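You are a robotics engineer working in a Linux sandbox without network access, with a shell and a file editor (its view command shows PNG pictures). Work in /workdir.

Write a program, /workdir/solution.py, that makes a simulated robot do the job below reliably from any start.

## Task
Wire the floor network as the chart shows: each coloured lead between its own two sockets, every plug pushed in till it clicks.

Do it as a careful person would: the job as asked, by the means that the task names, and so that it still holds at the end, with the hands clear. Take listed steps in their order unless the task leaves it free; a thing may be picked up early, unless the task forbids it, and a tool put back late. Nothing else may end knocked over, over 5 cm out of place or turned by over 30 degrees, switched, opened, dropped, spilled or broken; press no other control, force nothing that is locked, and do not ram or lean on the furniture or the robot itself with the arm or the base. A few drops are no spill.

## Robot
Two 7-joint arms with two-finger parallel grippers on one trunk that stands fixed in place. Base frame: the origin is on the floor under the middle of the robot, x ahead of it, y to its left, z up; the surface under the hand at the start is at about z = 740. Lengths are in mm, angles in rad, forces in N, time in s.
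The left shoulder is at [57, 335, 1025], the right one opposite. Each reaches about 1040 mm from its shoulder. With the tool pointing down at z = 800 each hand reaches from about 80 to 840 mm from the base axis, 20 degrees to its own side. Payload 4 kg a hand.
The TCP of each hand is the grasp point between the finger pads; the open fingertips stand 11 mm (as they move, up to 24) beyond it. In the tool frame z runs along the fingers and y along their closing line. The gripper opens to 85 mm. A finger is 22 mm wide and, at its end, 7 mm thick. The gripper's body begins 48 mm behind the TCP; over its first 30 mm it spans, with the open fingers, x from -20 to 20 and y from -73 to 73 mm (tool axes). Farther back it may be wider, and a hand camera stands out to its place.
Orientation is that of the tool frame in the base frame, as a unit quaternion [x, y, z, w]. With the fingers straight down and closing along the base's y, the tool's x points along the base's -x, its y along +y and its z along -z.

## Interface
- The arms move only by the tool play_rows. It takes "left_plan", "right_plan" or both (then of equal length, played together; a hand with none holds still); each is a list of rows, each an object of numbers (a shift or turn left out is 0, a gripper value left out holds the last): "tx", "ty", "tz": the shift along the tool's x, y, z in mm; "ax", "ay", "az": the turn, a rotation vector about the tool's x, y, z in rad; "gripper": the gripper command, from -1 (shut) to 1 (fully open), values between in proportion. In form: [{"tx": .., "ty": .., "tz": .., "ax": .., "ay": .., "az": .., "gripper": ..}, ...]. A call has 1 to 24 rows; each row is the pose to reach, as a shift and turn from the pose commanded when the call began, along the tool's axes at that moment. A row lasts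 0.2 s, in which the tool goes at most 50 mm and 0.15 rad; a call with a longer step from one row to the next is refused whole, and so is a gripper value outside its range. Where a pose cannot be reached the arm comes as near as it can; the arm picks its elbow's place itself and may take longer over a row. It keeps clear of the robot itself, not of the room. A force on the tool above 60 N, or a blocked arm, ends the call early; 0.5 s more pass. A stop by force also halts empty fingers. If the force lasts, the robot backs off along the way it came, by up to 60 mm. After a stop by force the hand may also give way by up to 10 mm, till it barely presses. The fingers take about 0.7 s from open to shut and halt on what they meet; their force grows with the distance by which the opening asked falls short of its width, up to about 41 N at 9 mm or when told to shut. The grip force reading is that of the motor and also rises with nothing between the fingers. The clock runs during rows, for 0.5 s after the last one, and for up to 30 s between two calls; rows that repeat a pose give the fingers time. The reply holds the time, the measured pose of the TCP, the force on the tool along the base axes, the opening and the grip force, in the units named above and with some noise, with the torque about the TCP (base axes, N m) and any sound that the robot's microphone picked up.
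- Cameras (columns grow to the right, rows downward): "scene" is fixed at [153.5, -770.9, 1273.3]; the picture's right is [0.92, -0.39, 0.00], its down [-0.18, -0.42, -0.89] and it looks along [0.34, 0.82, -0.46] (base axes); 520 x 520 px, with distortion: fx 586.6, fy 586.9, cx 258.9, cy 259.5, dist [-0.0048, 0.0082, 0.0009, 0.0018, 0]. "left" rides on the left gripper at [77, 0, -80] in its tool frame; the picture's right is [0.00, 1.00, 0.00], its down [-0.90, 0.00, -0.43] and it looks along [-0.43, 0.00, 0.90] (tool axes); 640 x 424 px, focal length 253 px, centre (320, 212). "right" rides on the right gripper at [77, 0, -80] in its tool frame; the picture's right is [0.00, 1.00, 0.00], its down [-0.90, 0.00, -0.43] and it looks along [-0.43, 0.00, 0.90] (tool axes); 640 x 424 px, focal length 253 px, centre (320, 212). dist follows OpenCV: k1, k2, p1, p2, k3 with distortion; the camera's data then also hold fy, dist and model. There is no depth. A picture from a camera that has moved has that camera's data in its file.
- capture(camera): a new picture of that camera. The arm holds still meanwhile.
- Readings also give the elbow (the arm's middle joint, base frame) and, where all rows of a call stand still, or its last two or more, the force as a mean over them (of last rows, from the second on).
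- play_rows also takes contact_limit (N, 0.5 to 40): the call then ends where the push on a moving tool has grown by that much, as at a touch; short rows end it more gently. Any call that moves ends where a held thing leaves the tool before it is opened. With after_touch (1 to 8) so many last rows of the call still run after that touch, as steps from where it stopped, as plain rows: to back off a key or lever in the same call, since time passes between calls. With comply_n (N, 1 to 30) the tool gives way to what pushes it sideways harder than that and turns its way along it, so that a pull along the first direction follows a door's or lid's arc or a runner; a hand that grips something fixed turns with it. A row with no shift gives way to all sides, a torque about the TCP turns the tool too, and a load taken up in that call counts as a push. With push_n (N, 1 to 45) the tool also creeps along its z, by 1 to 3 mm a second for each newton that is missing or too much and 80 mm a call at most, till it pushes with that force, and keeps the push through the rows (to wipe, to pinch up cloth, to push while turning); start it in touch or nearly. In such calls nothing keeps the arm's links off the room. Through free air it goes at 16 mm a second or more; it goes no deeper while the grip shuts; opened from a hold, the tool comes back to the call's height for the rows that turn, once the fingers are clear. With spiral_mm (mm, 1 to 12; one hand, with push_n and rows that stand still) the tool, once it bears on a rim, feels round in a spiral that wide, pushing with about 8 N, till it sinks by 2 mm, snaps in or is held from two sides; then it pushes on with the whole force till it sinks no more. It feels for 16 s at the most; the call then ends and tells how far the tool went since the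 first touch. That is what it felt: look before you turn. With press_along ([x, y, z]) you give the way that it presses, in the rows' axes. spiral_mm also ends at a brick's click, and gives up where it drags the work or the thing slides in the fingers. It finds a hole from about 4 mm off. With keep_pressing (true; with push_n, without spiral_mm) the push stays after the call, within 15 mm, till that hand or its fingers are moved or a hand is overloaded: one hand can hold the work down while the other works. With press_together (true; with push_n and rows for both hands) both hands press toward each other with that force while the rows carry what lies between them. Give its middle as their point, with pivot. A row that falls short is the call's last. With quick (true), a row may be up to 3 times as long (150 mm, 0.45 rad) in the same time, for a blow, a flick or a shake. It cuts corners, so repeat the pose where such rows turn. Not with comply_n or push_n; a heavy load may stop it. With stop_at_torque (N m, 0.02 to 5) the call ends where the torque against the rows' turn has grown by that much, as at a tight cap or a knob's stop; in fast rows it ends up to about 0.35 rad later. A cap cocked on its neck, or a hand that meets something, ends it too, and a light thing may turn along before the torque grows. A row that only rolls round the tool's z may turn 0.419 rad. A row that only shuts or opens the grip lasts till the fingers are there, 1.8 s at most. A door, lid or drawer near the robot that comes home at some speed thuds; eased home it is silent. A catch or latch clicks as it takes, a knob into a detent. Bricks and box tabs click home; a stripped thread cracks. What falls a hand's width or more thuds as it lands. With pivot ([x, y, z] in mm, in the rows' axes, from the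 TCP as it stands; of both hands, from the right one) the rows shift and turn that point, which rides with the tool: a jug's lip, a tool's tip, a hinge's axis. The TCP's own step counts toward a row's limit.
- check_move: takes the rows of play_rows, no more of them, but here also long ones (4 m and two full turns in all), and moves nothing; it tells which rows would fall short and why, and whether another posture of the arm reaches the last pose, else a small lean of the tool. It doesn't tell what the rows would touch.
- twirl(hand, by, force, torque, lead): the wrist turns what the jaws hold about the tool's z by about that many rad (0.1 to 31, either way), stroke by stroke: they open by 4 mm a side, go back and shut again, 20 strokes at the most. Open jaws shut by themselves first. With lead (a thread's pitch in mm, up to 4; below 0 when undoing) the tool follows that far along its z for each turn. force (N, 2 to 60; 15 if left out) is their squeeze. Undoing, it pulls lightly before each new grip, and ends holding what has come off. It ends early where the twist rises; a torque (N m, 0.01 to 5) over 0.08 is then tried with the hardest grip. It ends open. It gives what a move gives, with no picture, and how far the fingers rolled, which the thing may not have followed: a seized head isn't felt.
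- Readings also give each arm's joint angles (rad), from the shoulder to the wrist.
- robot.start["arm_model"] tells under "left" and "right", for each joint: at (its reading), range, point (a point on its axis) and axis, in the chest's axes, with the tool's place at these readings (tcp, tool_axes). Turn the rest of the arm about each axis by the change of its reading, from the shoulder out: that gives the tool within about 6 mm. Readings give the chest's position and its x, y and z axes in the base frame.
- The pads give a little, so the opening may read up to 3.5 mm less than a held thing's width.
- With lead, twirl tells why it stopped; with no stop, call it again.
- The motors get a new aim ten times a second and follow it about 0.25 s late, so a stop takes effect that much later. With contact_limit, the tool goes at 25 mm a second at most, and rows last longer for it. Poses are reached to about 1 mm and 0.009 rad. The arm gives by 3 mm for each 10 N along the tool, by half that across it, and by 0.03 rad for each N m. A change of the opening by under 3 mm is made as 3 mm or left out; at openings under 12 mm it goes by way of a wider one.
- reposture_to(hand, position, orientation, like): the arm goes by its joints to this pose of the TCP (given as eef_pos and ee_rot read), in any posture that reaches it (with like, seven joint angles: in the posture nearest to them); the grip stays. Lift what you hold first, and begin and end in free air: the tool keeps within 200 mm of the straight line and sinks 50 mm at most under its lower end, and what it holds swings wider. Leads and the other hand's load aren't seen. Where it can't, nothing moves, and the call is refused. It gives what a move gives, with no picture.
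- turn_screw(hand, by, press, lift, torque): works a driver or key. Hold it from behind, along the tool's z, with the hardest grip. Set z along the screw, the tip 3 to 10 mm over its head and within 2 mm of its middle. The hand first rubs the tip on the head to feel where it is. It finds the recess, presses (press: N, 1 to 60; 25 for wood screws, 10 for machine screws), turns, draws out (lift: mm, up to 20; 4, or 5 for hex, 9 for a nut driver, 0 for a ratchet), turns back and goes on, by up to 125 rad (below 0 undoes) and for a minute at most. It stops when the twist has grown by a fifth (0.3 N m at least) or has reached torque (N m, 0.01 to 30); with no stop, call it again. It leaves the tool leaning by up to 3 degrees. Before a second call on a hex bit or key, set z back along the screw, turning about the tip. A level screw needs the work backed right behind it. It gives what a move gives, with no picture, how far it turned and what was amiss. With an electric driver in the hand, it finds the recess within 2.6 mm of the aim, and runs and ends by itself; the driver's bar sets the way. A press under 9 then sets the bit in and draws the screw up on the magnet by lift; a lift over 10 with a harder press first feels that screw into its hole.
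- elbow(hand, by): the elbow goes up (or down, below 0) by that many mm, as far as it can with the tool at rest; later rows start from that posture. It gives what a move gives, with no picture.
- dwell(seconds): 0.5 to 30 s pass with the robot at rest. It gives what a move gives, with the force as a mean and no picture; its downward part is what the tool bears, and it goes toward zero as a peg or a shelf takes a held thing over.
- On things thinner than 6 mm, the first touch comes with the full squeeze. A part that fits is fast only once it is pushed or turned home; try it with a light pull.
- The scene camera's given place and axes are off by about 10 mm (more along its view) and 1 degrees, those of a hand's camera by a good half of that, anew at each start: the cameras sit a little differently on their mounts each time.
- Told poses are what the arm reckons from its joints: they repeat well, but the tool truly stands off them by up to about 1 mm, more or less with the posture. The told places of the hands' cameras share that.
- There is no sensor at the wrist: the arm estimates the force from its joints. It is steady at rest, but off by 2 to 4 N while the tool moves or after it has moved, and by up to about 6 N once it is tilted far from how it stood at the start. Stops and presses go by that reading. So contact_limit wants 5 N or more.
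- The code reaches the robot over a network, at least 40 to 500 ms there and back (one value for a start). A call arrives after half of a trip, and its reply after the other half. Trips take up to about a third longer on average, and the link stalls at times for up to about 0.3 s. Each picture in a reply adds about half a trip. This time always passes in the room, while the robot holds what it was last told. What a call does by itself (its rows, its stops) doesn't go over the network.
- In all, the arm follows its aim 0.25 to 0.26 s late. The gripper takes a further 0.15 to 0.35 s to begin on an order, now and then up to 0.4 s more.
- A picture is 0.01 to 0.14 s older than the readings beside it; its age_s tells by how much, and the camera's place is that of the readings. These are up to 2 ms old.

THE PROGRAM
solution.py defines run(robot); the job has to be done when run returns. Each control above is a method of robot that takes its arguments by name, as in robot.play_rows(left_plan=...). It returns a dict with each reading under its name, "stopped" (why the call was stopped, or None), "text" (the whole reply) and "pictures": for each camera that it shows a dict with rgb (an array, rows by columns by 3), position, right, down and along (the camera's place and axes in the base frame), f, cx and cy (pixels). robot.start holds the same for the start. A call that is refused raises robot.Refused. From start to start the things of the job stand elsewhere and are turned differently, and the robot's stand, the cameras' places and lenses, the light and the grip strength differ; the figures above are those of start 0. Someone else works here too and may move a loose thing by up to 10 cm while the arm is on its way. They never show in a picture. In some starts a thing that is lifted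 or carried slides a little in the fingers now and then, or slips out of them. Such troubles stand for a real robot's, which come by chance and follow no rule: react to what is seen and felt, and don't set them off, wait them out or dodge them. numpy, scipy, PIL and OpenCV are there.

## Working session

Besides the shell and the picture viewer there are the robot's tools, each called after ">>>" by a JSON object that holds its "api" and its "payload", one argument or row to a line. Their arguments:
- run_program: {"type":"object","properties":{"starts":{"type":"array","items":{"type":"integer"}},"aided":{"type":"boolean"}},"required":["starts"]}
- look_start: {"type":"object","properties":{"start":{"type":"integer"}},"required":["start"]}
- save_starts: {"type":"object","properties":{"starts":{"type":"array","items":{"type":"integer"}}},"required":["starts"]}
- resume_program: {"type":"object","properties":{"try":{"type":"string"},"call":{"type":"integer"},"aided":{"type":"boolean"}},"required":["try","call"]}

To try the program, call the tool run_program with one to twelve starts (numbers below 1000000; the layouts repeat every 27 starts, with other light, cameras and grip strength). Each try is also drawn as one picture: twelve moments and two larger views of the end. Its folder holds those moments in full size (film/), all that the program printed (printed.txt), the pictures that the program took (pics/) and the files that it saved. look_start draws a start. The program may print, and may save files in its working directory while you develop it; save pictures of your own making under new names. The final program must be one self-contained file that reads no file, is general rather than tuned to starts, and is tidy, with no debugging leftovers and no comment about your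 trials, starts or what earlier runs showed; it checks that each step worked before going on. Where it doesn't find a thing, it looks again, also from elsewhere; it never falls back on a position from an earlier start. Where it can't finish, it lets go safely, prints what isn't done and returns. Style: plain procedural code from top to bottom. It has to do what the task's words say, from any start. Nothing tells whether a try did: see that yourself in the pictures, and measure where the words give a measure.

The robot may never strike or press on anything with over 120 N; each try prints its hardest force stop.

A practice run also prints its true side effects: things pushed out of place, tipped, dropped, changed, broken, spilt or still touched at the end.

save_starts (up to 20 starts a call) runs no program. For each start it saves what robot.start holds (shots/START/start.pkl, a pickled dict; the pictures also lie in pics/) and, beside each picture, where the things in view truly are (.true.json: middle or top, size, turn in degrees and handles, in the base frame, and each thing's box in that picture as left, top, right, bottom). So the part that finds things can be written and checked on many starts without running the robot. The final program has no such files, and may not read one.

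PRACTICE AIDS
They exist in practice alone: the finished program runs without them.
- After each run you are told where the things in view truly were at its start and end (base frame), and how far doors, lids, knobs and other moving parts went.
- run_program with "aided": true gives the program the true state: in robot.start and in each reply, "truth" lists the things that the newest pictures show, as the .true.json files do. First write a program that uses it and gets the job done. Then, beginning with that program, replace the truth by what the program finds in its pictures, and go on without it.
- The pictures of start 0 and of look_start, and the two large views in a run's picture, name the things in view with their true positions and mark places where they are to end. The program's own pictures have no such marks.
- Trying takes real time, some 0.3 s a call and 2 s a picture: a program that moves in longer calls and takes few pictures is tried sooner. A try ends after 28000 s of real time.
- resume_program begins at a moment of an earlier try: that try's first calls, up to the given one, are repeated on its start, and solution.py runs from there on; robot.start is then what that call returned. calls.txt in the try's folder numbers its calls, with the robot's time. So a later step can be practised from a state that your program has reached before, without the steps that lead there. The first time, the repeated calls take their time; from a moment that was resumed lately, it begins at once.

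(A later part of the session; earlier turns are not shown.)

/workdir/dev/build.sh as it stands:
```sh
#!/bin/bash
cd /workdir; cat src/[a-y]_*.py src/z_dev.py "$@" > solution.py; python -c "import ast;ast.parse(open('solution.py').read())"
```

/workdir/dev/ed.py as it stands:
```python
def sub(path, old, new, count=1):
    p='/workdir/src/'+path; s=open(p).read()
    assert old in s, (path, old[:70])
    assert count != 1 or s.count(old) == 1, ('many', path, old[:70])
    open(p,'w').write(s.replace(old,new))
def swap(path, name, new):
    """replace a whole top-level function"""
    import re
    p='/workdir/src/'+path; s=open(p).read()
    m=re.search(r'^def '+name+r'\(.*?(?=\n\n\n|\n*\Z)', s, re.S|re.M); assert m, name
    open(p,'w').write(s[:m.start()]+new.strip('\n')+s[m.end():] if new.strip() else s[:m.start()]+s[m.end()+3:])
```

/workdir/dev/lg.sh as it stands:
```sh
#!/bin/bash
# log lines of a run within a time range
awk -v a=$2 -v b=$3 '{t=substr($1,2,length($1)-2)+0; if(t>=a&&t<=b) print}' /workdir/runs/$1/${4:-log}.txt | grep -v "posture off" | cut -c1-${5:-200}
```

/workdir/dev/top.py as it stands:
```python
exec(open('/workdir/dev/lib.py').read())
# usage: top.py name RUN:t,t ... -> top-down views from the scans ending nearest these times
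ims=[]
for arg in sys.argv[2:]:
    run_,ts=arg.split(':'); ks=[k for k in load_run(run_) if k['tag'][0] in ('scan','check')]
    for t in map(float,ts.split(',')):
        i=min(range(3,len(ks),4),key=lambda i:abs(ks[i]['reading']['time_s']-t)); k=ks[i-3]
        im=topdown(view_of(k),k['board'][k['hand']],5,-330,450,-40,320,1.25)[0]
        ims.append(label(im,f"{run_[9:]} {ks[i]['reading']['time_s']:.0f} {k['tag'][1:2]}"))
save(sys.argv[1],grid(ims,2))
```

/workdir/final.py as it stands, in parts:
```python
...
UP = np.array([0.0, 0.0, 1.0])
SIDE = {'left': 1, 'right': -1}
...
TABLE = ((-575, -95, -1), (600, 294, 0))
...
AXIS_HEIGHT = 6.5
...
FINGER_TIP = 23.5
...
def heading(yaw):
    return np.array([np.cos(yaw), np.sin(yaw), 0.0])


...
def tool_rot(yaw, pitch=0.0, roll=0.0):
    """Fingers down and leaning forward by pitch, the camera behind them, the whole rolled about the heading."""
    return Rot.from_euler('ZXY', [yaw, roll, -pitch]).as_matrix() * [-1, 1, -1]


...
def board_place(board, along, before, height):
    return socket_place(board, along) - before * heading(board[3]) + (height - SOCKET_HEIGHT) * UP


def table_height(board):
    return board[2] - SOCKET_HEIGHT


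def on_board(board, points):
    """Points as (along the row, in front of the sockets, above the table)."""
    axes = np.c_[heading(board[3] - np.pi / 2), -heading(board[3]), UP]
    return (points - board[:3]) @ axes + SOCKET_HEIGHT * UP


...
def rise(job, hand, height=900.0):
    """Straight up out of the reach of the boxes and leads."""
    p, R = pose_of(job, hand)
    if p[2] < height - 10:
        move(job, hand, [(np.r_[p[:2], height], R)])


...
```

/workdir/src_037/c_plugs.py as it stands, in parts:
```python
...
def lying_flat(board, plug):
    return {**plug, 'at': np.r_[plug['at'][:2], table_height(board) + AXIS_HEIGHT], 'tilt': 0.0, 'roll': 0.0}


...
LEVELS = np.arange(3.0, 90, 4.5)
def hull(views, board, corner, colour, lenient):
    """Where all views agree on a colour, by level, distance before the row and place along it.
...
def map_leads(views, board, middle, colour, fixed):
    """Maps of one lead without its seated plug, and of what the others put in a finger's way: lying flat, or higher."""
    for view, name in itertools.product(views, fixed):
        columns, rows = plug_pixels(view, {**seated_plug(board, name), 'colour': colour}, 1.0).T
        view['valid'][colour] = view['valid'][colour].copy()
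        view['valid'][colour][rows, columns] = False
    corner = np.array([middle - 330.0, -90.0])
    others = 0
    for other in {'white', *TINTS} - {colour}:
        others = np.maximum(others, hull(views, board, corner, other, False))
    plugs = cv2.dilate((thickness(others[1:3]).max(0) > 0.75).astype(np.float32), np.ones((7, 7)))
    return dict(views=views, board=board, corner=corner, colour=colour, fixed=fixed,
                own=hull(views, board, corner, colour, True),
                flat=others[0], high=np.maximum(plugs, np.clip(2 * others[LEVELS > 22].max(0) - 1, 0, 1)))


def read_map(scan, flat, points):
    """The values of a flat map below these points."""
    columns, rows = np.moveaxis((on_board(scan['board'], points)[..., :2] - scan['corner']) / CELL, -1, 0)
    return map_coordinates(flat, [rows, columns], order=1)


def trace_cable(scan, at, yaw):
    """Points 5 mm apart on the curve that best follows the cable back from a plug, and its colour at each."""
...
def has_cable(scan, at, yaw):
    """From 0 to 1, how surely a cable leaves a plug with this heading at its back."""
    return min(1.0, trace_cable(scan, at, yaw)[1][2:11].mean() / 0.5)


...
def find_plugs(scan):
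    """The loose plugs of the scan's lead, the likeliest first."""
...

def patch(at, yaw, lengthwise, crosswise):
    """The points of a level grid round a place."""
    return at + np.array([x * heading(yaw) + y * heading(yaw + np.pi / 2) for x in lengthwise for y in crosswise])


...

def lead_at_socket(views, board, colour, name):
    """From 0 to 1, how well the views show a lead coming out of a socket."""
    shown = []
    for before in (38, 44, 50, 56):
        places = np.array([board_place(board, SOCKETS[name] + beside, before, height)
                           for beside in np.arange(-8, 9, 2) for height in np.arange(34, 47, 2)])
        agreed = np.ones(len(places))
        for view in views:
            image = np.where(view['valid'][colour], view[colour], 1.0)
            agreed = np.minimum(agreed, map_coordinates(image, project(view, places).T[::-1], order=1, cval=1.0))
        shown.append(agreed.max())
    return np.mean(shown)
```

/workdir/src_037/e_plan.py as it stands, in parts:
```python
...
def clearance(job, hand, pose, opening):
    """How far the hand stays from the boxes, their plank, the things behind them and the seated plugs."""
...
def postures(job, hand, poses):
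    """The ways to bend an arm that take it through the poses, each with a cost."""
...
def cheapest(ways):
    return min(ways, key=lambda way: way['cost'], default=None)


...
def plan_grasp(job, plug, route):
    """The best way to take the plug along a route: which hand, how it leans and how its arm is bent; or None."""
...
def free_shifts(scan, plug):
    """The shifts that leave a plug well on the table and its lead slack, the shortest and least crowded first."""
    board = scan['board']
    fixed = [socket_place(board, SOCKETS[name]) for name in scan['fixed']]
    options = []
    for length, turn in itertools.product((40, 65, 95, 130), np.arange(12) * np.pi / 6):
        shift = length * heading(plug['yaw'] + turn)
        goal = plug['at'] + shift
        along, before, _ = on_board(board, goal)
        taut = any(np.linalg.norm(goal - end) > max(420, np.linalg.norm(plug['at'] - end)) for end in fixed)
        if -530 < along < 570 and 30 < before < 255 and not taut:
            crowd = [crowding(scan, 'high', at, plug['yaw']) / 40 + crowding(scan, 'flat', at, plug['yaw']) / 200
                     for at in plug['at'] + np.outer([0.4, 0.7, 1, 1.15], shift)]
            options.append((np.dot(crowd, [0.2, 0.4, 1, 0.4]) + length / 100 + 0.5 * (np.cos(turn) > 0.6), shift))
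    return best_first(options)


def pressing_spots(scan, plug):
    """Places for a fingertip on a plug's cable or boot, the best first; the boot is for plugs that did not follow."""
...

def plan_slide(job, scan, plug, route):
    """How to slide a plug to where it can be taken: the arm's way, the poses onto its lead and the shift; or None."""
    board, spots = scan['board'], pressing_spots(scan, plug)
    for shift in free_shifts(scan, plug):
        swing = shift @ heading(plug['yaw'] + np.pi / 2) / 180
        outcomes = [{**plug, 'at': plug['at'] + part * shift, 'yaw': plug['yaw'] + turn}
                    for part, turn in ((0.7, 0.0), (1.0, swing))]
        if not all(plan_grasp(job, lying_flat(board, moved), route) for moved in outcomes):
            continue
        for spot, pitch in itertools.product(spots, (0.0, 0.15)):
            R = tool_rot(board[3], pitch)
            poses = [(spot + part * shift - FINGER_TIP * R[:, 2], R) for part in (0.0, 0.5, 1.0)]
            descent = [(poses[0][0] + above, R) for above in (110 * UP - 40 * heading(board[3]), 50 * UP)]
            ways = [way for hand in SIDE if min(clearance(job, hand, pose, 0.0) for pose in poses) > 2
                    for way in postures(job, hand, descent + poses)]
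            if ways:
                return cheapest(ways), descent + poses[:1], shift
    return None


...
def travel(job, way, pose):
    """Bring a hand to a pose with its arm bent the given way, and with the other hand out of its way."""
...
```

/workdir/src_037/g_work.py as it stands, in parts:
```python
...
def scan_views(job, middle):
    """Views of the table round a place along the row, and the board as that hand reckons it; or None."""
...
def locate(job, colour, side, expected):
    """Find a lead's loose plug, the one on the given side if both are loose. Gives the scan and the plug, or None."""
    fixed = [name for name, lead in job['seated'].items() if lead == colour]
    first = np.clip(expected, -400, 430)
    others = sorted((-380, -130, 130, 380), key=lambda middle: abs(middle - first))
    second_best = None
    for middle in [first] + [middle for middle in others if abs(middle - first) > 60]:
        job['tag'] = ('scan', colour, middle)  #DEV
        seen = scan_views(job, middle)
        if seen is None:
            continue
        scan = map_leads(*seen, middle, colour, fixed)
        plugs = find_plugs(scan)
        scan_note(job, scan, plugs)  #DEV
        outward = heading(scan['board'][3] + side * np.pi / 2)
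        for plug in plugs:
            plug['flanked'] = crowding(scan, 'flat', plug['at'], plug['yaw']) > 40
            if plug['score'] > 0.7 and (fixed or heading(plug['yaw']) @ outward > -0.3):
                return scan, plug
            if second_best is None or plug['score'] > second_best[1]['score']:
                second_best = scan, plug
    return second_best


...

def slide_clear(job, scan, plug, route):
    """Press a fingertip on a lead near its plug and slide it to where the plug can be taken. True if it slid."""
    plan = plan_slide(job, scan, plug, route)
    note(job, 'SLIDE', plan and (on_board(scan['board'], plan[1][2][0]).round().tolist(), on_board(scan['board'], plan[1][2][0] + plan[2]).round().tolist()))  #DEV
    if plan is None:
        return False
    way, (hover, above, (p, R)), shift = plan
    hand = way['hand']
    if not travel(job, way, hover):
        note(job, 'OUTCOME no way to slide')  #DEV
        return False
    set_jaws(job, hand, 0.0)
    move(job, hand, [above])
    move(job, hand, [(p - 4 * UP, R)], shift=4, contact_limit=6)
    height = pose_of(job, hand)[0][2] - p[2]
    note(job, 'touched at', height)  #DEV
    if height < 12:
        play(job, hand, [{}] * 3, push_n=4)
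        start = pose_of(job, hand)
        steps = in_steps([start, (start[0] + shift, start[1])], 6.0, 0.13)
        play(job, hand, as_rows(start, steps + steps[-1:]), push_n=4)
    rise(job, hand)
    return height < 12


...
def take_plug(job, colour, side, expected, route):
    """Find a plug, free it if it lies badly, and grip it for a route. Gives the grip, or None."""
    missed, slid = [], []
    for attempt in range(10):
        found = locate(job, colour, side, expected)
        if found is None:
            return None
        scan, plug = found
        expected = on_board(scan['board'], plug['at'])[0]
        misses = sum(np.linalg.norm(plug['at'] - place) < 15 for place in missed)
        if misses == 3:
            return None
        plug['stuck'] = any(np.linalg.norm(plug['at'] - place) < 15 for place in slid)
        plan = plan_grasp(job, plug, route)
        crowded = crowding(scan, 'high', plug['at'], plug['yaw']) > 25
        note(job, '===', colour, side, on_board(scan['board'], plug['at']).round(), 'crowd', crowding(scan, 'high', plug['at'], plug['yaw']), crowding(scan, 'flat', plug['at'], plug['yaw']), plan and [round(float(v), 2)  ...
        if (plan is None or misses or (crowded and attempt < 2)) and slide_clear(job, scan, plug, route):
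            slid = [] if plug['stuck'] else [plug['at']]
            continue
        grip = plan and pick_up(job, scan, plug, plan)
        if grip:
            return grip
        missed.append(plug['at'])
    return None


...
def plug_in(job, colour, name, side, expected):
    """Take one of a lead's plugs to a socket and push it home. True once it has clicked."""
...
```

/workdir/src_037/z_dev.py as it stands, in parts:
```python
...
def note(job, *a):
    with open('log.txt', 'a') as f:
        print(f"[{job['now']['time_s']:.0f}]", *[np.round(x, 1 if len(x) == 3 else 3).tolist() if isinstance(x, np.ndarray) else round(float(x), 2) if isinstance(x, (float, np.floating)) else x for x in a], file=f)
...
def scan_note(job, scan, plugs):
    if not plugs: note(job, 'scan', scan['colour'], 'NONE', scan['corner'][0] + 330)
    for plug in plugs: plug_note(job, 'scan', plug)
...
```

View /workdir/view/a.png

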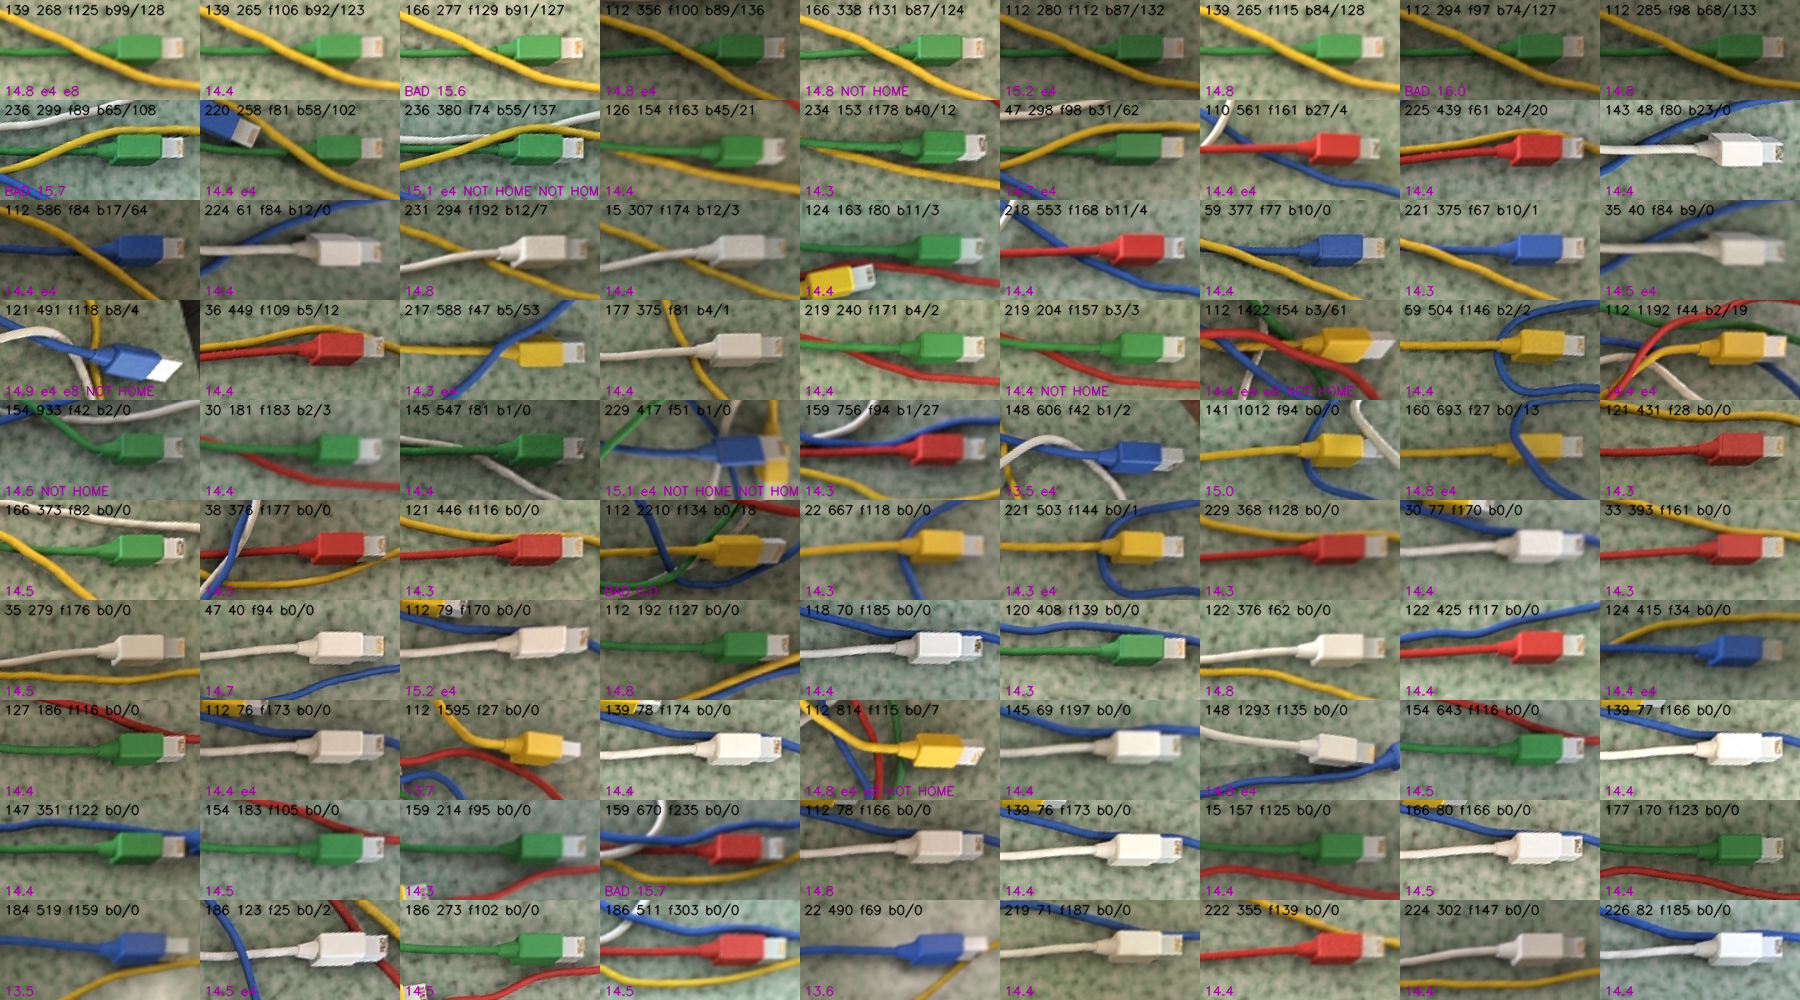

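```bash
cd /workdir; cat > /tmp/e.py <<'E'
exec(open('dev/ed.py').read())
sub('c_plugs.py','''    """Maps of one lead without its seated plug, and of what the others put in a finger's way: lying flat, or higher."""''',
'''    """Maps of one lead without its seated plug, and of the others: lying flat, across another cable, or higher."""''')
sub('c_plugs.py','''                own=hull(views, board, corner, colour, True),
                flat=others[0], high=np.maximum(plugs, np.clip(2 * others[LEVELS > 22].max(0) - 1, 0, 1)))''',
'''                own=hull(views, board, corner, colour, True), flat=others[0], across=others[2],
                high=np.maximum(plugs, np.clip(2 * others[LEVELS > 22].max(0) - 1, 0, 1)))''')
sub('c_plugs.py','''def patch(at, yaw, lengthwise, crosswise):''','''def find_overhang(scan):
    """A stand-in for a plug that hangs below the table's front edge, where its cable crosses that; or None."""
    board = scan['board']
    edge = board_place(board, scan['corner'][0] + np.arange(660.0), TABLE[1][1] - 9, AXIS_HEIGHT)
    shown = read_map(scan, scan['own'][:4].max(0), edge)
    poses = [(edge[shown.argmax()] + 20 * heading(yaw), yaw) for yaw in board[3] + np.pi + np.linspace(-1.2, 1.2, 13)]
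    at, yaw = max(poses, key=lambda pose: trace_cable(scan, *pose)[1][:11].mean())
    if shown.max() < 0.5 or has_cable(scan, at, yaw) < 0.9:
        return None
    return dict(colour=scan['colour'], at=at, yaw=yaw, tilt=0.0, roll=0.0, score=0.6, hanging=True)


def patch(at, yaw, lengthwise, crosswise):''')
sub('c_plugs.py','''def lead_at_socket(''','''def is_straddled(scan, plug):
    """Whether another lead lies across the plug's neck, where the fingers would trap it."""
    neck = patch(plug['at'], plug['yaw'], np.arange(-50, -10, 2), np.arange(-4, 5, 2))
    return plug['flanked'] and 4 * read_map(scan, scan['across'], neck).sum() > 45


def lead_at_socket(''')
sub('e_plan.py','''            options.append((np.dot(crowd, [0.2, 0.4, 1, 0.4]) + length / 100 + 0.5 * (np.cos(turn) > 0.6), shift))''',
'''            # A stuck plug is pressed on its boot, which rolls away if it is drawn sideways.
            awkward = 2 * (1 - np.cos(turn)) if plug['stuck'] else 0.5 * (np.cos(turn) > 0.6)
            options.append((np.dot(crowd, [0.2, 0.4, 1, 0.4]) + length / 100 + awkward, shift))''')
swap('e_plan.py','plan_slide','''def plan_stroke(job, board, spots, shift):
    """How a fingertip can make a shift from one of the spots: the arm's way, the poses down, the shift; or None."""
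    for spot, pitch in itertools.product(spots, (0.0, 0.15)):
        R = tool_rot(board[3], pitch)
        poses = [(spot + part * shift - FINGER_TIP * R[:, 2], R) for part in (0.0, 0.5, 1.0)]
        descent = [(poses[0][0] + above, R) for above in (110 * UP - 40 * heading(board[3]), 50 * UP)]
        ways = [way for hand in SIDE if min(clearance(job, hand, pose, 0.0) for pose in poses) > 2
                for way in postures(job, hand, descent + poses)]
        if ways:
            return cheapest(ways), descent + poses[:1], shift
    return None


def plan_slide(job, scan, plug, route):
    """The stroke that slides a plug to where it can be taken, or None."""
    board, spots = scan['board'], pressing_spots(scan, plug)
    for shift in free_shifts(scan, plug):
        swing = shift @ heading(plug['yaw'] + np.pi / 2) / 180
        outcomes = [{**plug, 'at': plug['at'] + part * shift, 'yaw': plug['yaw'] + turn}
                    for part, turn in ((0.7, 0.0), (1.0, swing))]
        if all(plan_grasp(job, lying_flat(board, moved), route) for moved in outcomes):
            stroke = plan_stroke(job, board, spots, shift)
            if stroke:
                return stroke
    return None


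def plan_uncover(job, scan, plug):
    """The stroke that draws aside the other lead that passes a plug, or None."""
    board, turns = scan['board'], np.linspace(-2.1, 2.1, 100)
    ahead, beside = heading(plug['yaw']), heading(plug['yaw'] + np.pi / 2)
    around = plug['at'] + np.outer(7 + 40 * np.cos(turns), ahead) + np.outer(26 * np.sin(turns), beside)
    shown = np.convolve(read_map(scan, scan['flat'], around), np.ones(3) / 3, 'same')
    spot = np.r_[around[shown.argmax(), :2], table_height(board) + 5]
    for shift in np.outer([45, 30], np.sign(turns[shown.argmax()]) * beside):
        if shown.max() > 0.4 and on_board(board, spot + shift)[1] < 270:
            stroke = plan_stroke(job, board, [spot], shift)
            if stroke:
                return stroke
    return None
''')
s=open('src/g_work.py').read()
a=s.index('def slide_clear'); b=s.index("    hand = way['hand']\n    if not travel(job, way, hover)")
s=s[:a]+'''def slide(job, stroke):
    """Press a fingertip on a lead and slide it over the table. True if that was done."""
    way, (hover, above, (p, R)), shift = stroke
    note(job, 'SLIDE', on_board(job['board']['left'], p).round().tolist(), on_board(job['board']['left'], p + shift).round().tolist())  #DEV
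'''+s[b:]
open('src/g_work.py','w').write(s)
sub('g_work.py','''        plugs = find_plugs(scan)
        scan_note(job, scan, plugs)  #DEV
''','''        plugs = [plug for plug in (*find_plugs(scan), find_overhang(scan)) if plug]
        scan_note(job, scan, [{'fit': 0.0, **plug} for plug in plugs])  #DEV
''')
sub('g_work.py','''        plan = plan_grasp(job, plug, route)
        crowded''','''        plan = None if plug.get('hanging') else plan_grasp(job, plug, route)
        crowded''')
sub('g_work.py','''        if (plan is None or misses or (crowded and attempt < 2)) and slide_clear(job, scan, plug, route):
''','''        stroke = plan and attempt < 3 and is_straddled(scan, plug) and plan_uncover(job, scan, plug)
        if stroke: note(job, 'UNCOVER')  #DEV
        if not stroke and (plan is None or misses or (crowded and attempt < 2)):
            stroke = plan_slide(job, scan, plug, route)
            if not stroke: note(job, 'SLIDE None')  #DEV
        if stroke and slide(job, stroke):
''')
E
python /tmp/e.py; cat > dev/x_one.py <<'E'
def go_on(job, chart):
    plug_in(job, 'green', 'HUB 1', -1, 186); scan_views(job, 200); rise(job, job['hand'], 1020.0)
E
python dev/mkres4.py 039_start317 right 4 dev/x_one.py; awk '$2>272 && $2<286' runs/039_start317/calls.txt; dev/lg.sh 037_start220 240 254 moves 70;  awk '$2>240 && $2<254' runs/037_start220/calls.txt
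```

```text
186 272.8 s play_rows
187 274.3 s play_rows
188 275.3 s play_rows
189 276.5 s play_rows
190 279.1 s play_rows
191 279.2 s check_move
192 282.7 s play_rows
193 283.9 s play_rows
194 283.9 s capture
195 285.8 s play_rows
196 285.9 s capture
[241] play left 8 {'push_n': 3} [623.3, 297.8, 802.6] F [-2.4, -2.0, 4
[243] play left 3 {} [623.4, 297.8, 802.7] F [1.6, -1.3, 1.9] w 23.2 q
[244] play left 2 {} [614.2, 296.3, 845.9] F [1.4, 1.7, 2.0] w 23.2 q 
[245] play left 3 {} [615.0, 296.8, 900.3] F [-0.4, -0.8, 2.0] w 23.2 
[248] play left 9 {} [428.7, 589.4, 990.6] F [-0.8, -1.9, 1.0] w 23.2 
[251] play right 13 {} [516.8, -81.9, 930.1] F [4.3, 0.6, -1.2] w 0.0 
[252] play right 3 {} [516.8, -82.2, 930.4] F [4.5, 0.4, -1.2] w 0.0 q
[254] play right 5 {} [536.5, -219.8, 930.0] F [3.8, -0.6, 0.0] w 0.0 
173 240.8 s play_rows
174 242.9 s play_rows
175 243.9 s play_rows
176 245.1 s play_rows
177 247.7 s play_rows
178 247.8 s check_move
179 251.1 s play_rows
180 252.3 s play_rows
181 252.4 s capture
```

>>> {"api": "resume_program", "payload": {
  "try": "039_start317",
  "call": 190
}}

```text
start 317: the program ran to its end; ended at 358 s after 62 calls; force stops 0; side effects: none; picture: runs/041_start317/film.png
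truly, at the start (base frame, mm): red lead middle [372.0, 129.0, 743.0]; red plug middle [380.0, 396.0, 747.0], turned -2.0 degrees; red plug middle [363.0, -139.0, 747.0], turned 178.0 degrees; green lead middle [523.0, -142.0, 743.0]; green plug middle [592.0, 115.0, 747.0], turned -10.0 degrees; green plug middle [465.0, -401.0, 747.0], turned 176.0 degrees; yellow lead middle [516.0, -142.0, 744.0]; yellow plug middle [483.0, 123.0, 747.0], turned 7.0 degrees; yellow plug middle [551.0, -407.0, 747.0], turned -172.0 degrees; blue lead middle [539.0, 124.0, 744.0]; blue plug middle [587.0, 387.0, 747.0], turned -6.0 degrees; blue plug middle [453.0, -126.0, 747.0], turned 150.0 degrees; white lead middle [556.0, -28.0, 745.0]; white plug middle [548.0, 230.0, 747.0], turned -16.0 degrees; white plug middle [585.0, -289.0, 747.0], turned 174.0 degrees; wiring chart middle [835.0, 215.0, 862.0], turned -92.0 degrees
truly, at the end (base frame, mm): red lead middle [456.0, 144.0, 751.0]; red plug middle [630.0, 310.0, 782.0], turned -91.0 degrees; red plug middle [369.0, -103.0, 747.0], turned 168.0 degrees; green lead middle [517.0, 150.0, 764.0]; green plug middle [628.0, 278.0, 782.0], turned -92.0 degrees; green plug middle [622.0, 97.0, 782.0], turned -92.0 degrees; yellow lead middle [514.0, -133.0, 743.0]; yellow plug middle [448.0, 124.0, 747.0], turned 13.0 degrees; yellow plug middle [552.0, -398.0, 747.0], turned -175.0 degrees; blue lead middle [494.0, 59.0, 753.0]; blue plug middle [626.0, 214.0, 782.0], turned -92.0 degrees; blue plug middle [489.0, -197.0, 747.0], turned -176.0 degrees; white lead middle [523.0, 17.0, 752.0]; white plug middle [625.0, 182.0, 782.0], turned -92.0 degrees; white plug middle [587.0, -224.0, 747.0], turned -155.0 degrees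; separator leaflet middle [828.0, -226.0, 873.0], turned 88.0 degrees
['ROOM 202', 'ROOM 203', 'ROOM 205', 'ROOM 206', 'HUB 1']
```

```bash
cd /workdir; R=$(ls runs | tail -1); echo $R; dev/lg.sh $R 0 3000 log 150 | grep -v posture | sed 's/ err None//' | head -40; python dev/mkres3.py 037_start220:248 dev/x_one.py
```

```text
041_start317
[289] scan green [253.0, 107.0, 7.0] -87 fit 0.9 0.9
[289] === green -1 [254.0, 109.0, 7.0] crowd 0.0 54.86 ['right', 0.5, False, 0.46, 0.15]
[289] UNCOVER
[289] SLIDE [294.0, 92.0, 29.0] [291.0, 47.0, 29.0]
[300] touched at 0.44
[313] scan green [251.0, 104.0, 7.0] -88 fit 0.85 0.85
[313] === green -1 [252.0, 105.0, 7.0] crowd 0.0 2.57 ['right', 0.5, False, 0.48, 0.25]
[323] close green [252.0, 104.0, 7.0] -89 fit 0.87 [0.91, 0.87, 1.7, 0.05, -0.03]
[328] short by 1.08 flanked False gold 0.18
[329] grasped w 14.4 tip tilt None
[335] standoff w 14.4 tip tilt None
[339] enter 0 [0.6, -8.3, -1.5] F [-12.0, -5.0, 1.0] w 14.4
[341] HEARD snap
[341] press 26 [0. 0.] [0.7, -12.7, -1.5] F [-25.0, -9.0, 5.0] w 14.4
[343] eased [0.5, -12.4, -1.5] F [-2.0, -1.0, -2.0] w 14.4
```

>>> {"api": "resume_program", "payload": {
  "try": "037_start220",
  "call": 177
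}}

```text
start 220: the program ran to its end; ended at 363 s after 69 calls; force stops 0; side effects: none; picture: runs/042_start220/film.png
truly, at the start (base frame, mm): red lead middle [461.0, 251.0, 743.0]; red plug middle [481.0, 518.0, 747.0], turned -4.0 degrees; red plug middle [444.0, -16.0, 747.0], turned 179.0 degrees; green lead middle [556.0, -139.0, 743.0]; green plug middle [485.0, 118.0, 747.0], turned 9.0 degrees; green plug middle [651.0, -389.0, 747.0], turned -159.0 degrees; yellow lead middle [586.0, -59.0, 743.0]; yellow plug middle [556.0, 206.0, 747.0], turned 3.0 degrees; yellow plug middle [600.0, -323.0, 747.0], turned 170.0 degrees; blue lead middle [581.0, 138.0, 744.0]; blue plug middle [573.0, 405.0, 747.0], turned 0.0 degrees; blue plug middle [578.0, -129.0, 747.0], turned 174.0 degrees; white lead middle [678.0, -66.0, 743.0]; white plug middle [616.0, 194.0, 747.0], turned 13.0 degrees; white plug middle [740.0, -326.0, 747.0], turned -166.0 degrees; wiring chart middle [853.0, 234.0, 862.0], turned -82.0 degrees
truly, at the end (base frame, mm): red lead middle [453.0, 159.0, 750.0]; red plug middle [631.0, 300.0, 781.0], turned -81.0 degrees; red plug middle [447.0, -75.0, 747.0], turned -157.0 degrees; green lead middle [516.0, 156.0, 759.0]; green plug middle [636.0, 268.0, 782.0], turned -81.0 degrees; green plug middle [662.0, 89.0, 782.0], turned -82.0 degrees; yellow lead middle [580.0, 39.0, 757.0]; yellow plug middle [489.0, 153.0, 748.0], turned 167.0 degrees; yellow plug middle [689.0, -65.0, 752.0], turned -159.0 degrees; blue lead middle [534.0, 88.0, 754.0]; blue plug middle [645.0, 205.0, 782.0], turned -82.0 degrees; blue plug middle [661.0, 57.0, 747.0], turned -87.0 degrees; white lead middle [607.0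, 2.0, 750.0]; white plug middle [650.0, 173.0, 782.0], turned -81.0 degrees; white plug middle [713.0, -224.0, 747.0], turned -164.0 degrees; separator leaflet middle [924.0, -191.0, 873.0], turned 98.0 degrees
['ROOM 202', 'ROOM 203', 'ROOM 205', 'ROOM 206', 'HUB 1']
```

```bash
cd /workdir; R=$(ls runs | tail -1); echo $R; dev/lg.sh $R 0 3000 log 150 | grep -v posture | sed 's/ err None//' | head -40; cp solution_039.py solution.py; python dev/top.py a 041_start317:290,315 042_start220:258,282
```

```text
042_start220
[258] scan green [250.0, 115.0, 7.0] -73 fit 0.92 0.92
[258] === green -1 [253.0, 113.0, 6.0] crowd 3.17 83.75 ['right', 0.5, False, 0.32, 0.15]
[258] UNCOVER
[258] SLIDE [280.0, 131.0, 29.0] [293.0, 174.0, 29.0]
[268] touched at -0.4
[295] scan green [251.0, 147.0, 7.0] -76 fit 0.91 0.91
[295] === green -1 [254.0, 146.0, 7.0] crowd 0.0 38.59 ['right', 0.5, True, 0.37, 0.25]
[305] close green [252.0, 148.0, 7.0] -76 fit 0.94 [0.94, 0.94, 0.1, 0.02, -0.02]
[309] short by 1.94 flanked False gold 0.27
[311] grasped w 14.4 tip tilt None
[317] standoff w 14.8 tip tilt None
[321] enter 0 [-1.0, 0.5, -2.2] F [-11.0, -7.0, 2.0] w 14.4
[336] enter 4 [0.3, -4.6, -4.9] F [3.0, 2.0, 0.0] w 14.4
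[339] press 26 [0. 0.] [0.1, -5.4, -5.2] F [-24.0, -14.0, 10.0] w 14.4
[342] HEARD snap
[342] press 26 [0.   0.15] [0.4, -12.2, -6.5] F [-24.0, -12.0, 7.0] w 14.4
[344] eased [0.4, -12.3, -6.5] F [-3.0, -4.0, 2.0] w 14.4
```

View /workdir/view/a.png

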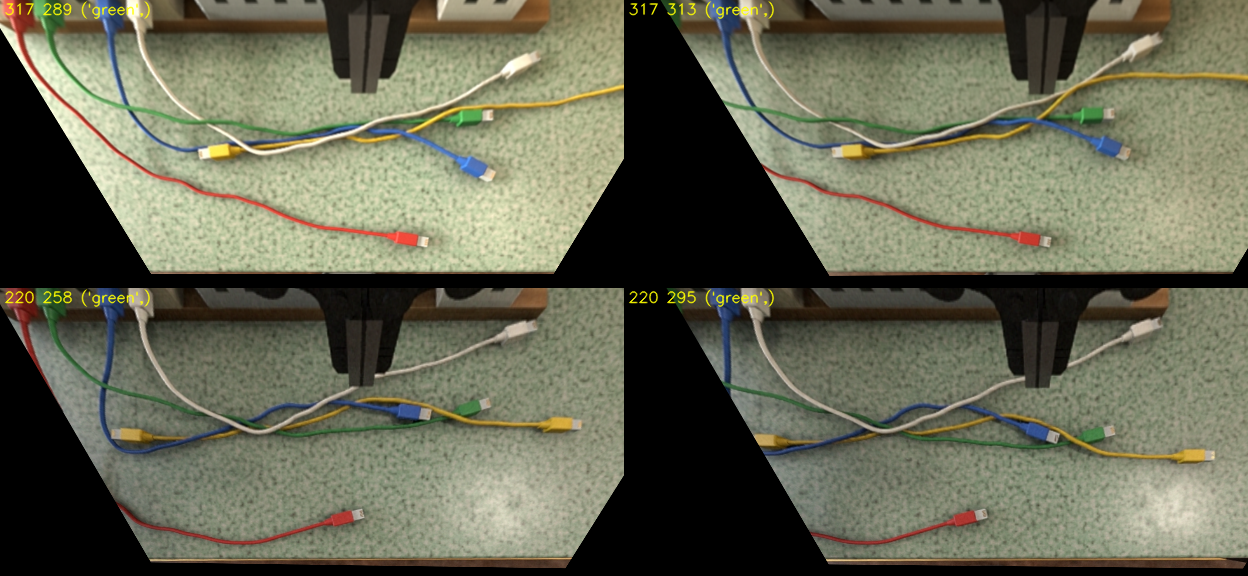

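```bash
cd /workdir; cat > /tmp/e.py <<'E'
exec(open('dev/ed.py').read())
swap('e_plan.py','plan_uncover','''def plan_uncover(job, scan, plug):
    """The stroke that swings aside the lead that lies across a plug's neck, or None."""
    board, neck = scan['board'], plug['at'] - 30 * heading(plug['yaw'])
    turns = np.linspace(-1.2, 1.2, 120)
    rays = np.array([[neck + reach * heading(plug['yaw'] + turn) for reach in (45, 65, 85, 85)] for turn in turns])
    shown = read_map(scan, cv2.GaussianBlur(scan['flat'], (0, 0), 2.0), rays)
    best = shown.sum(1).argmax()
    spot = np.r_[rays[best, -1, :2], table_height(board) + 5]
    for shift in np.outer([50, 35], heading(plug['yaw'] + turns[best] + np.sign(turns[best]) * np.pi / 2)):
        if shown[best, -1] > 0.2 and on_board(board, spot + shift)[1] < 270:
            stroke = plan_stroke(job, board, [spot], shift)
            if stroke:
                return stroke
    return None
''')
E
python /tmp/e.py; python dev/mkres3.py 037_start220:248 dev/x_one.py
```

```text
(no output)
```

>>> {"api": "resume_program", "payload": {
  "try": "037_start220",
  "call": 177
}}

```text
start 220: the program ran to its end; ended at 381 s after 89 calls; force stops 0; side effects: none; picture: runs/043_start220/film.png
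truly, at the start (base frame, mm): red lead middle [461.0, 251.0, 743.0]; red plug middle [481.0, 518.0, 747.0], turned -4.0 degrees; red plug middle [444.0, -16.0, 747.0], turned 179.0 degrees; green lead middle [556.0, -139.0, 743.0]; green plug middle [485.0, 118.0, 747.0], turned 9.0 degrees; green plug middle [651.0, -389.0, 747.0], turned -159.0 degrees; yellow lead middle [586.0, -59.0, 743.0]; yellow plug middle [556.0, 206.0, 747.0], turned 3.0 degrees; yellow plug middle [600.0, -323.0, 747.0], turned 170.0 degrees; blue lead middle [581.0, 138.0, 744.0]; blue plug middle [573.0, 405.0, 747.0], turned 0.0 degrees; blue plug middle [578.0, -129.0, 747.0], turned 174.0 degrees; white lead middle [678.0, -66.0, 743.0]; white plug middle [616.0, 194.0, 747.0], turned 13.0 degrees; white plug middle [740.0, -326.0, 747.0], turned -166.0 degrees; wiring chart middle [853.0, 234.0, 862.0], turned -82.0 degrees
truly, at the end (base frame, mm): red lead middle [453.0, 159.0, 750.0]; red plug middle [631.0, 300.0, 781.0], turned -81.0 degrees; red plug middle [447.0, -75.0, 747.0], turned -157.0 degrees; green lead middle [516.0, 152.0, 761.0]; green plug middle [636.0, 268.0, 782.0], turned -81.0 degrees; green plug middle [662.0, 89.0, 781.0], turned -82.0 degrees; yellow lead middle [565.0, 58.0, 756.0]; yellow plug middle [489.0, 214.0, 747.0], turned 74.0 degrees; yellow plug middle [664.0, -55.0, 749.0], turned -83.0 degrees; blue lead middle [536.0, 132.0, 755.0]; blue plug middle [645.0, 205.0, 782.0], turned -82.0 degrees; blue plug middle [530.0, 18.0, 749.0], turned 101.0 degrees; white lead middle [621.0, 10.0, 752.0]; white plug middle [650.0, 173.0, 782.0], turned -82.0 degrees; white plug middle [704.0, -217.0, 747.0], turned -179.0 degrees; separator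 leaflet middle [924.0, -191.0, 873.0], turned 98.0 degrees
['ROOM 202', 'ROOM 203', 'ROOM 205', 'ROOM 206', 'HUB 1']
```

```bash
cd /workdir; R=$(ls runs | tail -1); echo $R; dev/lg.sh $R 0 3000 log 150 | grep -v posture | sed 's/ err None//' | head -40; cp solution_039.py solution.py; python dev/top.py a $R:290,320,900 037_start220:326,400,520
```

```text
043_start220
[258] scan green [250.0, 115.0, 7.0] -73 fit 0.92 0.92
[258] === green -1 [253.0, 113.0, 6.0] crowd 3.32 86.94 ['right', 0.5, False, 0.32, 0.15]
[258] UNCOVER
[258] SLIDE [306.0, 132.0, 29.0] [301.0, 182.0, 29.0]
[270] touched at -0.3
[296] scan green [247.0, 147.0, 7.0] -81 fit 0.91 0.91
[296] === green -1 [250.0, 145.0, 7.0] crowd 0.0 42.23 ['right', 0.5, True, 0.35, 0.15]
[296] UNCOVER
[296] SLIDE [299.0, 175.0, 29.0] [286.0, 223.0, 29.0]
[306] touched at -0.4
[321] scan green [241.0, 177.0, 7.0] -90 fit 0.91 0.91
[321] === green -1 [243.0, 175.0, 7.0] crowd 0.0 30.9 ['right', 0.5, True, 0.43, 0.25]
[332] close green [241.0, 177.0, 7.0] -89 fit 0.93 [0.93, 0.93, 0.1, -0.0, 0.02]
[336] short by 1.57 flanked False gold 0.26
[338] grasped w 14.4 tip tilt None
[344] standoff w 14.4 tip tilt None
[348] enter 0 [-1.3, 0.0, -1.7] F [-11.0, -7.0, 3.0] w 14.4
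[357] enter 4 [0.7, -5.4, -4.1] F [4.0, 0.0, -1.0] w 14.4
[360] press 26 [0. 0.] [0.2, -8.5, -3.9] F [-24.0, -13.0, 10.0] w 14.4
[363] HEARD snap
[363] press 42 [0. 0.] [0.3, -13.4, -4.0] F [-35.0, -10.0, 14.0] w 14.4
[365] eased [0.3, -13.3, -3.5] F [-3.0, -2.0, 5.0] w 14.4
```

View /workdir/view/a.png

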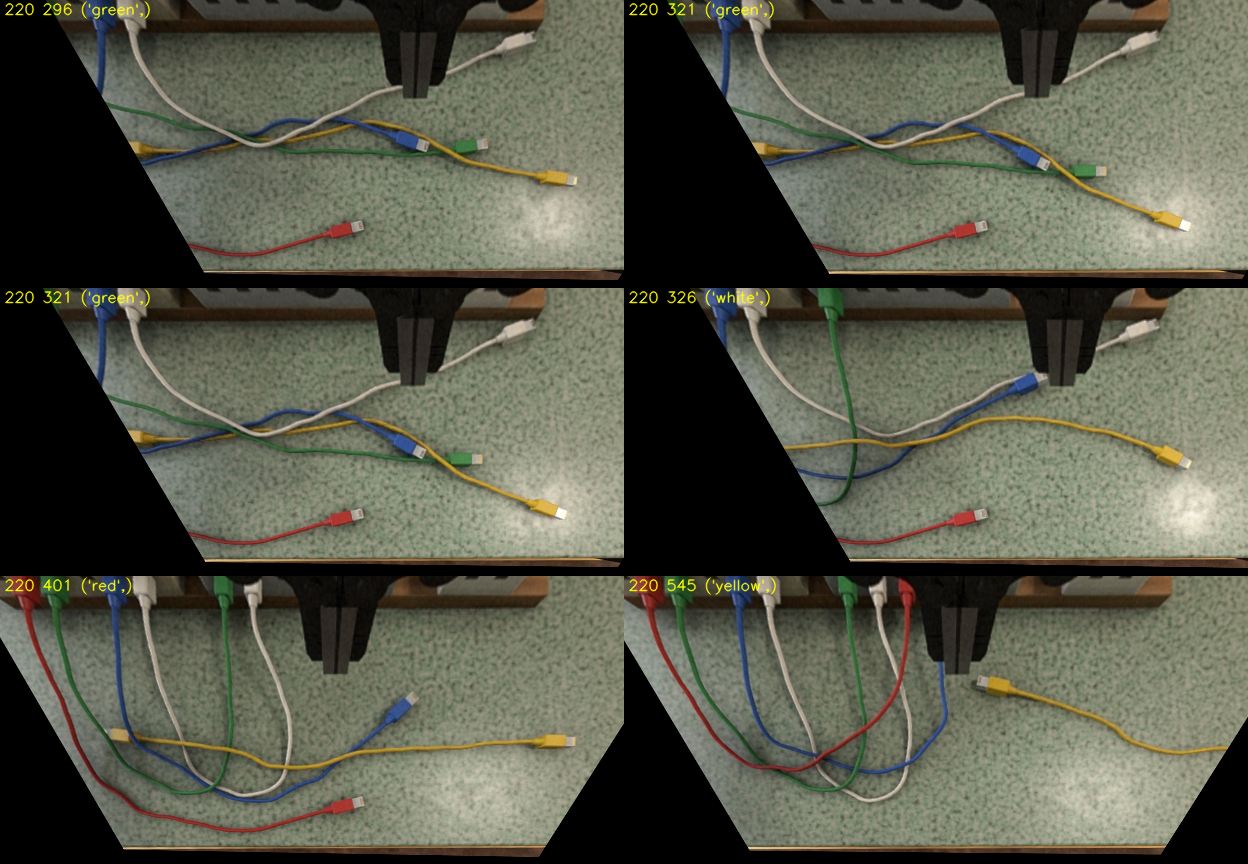

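```bash
cd /workdir && md5sum solution.py solution_039.py && wc solution.py && ls && ls -d */ | head -50
```

```text
75d213544bc486502f0f480f781355a3  solution.py
75d213544bc486502f0f480f781355a3  solution_039.py
 1525  9513 73354 solution.py
data
dev
final.py
pics
runs
shots
solution.py
solution_039.py
src
src_025
src_029
src_034
src_037
start0
view
data/
dev/
pics/
runs/
shots/
src/
src_025/
src_029/
src_034/
src_037/
start0/
view/
```

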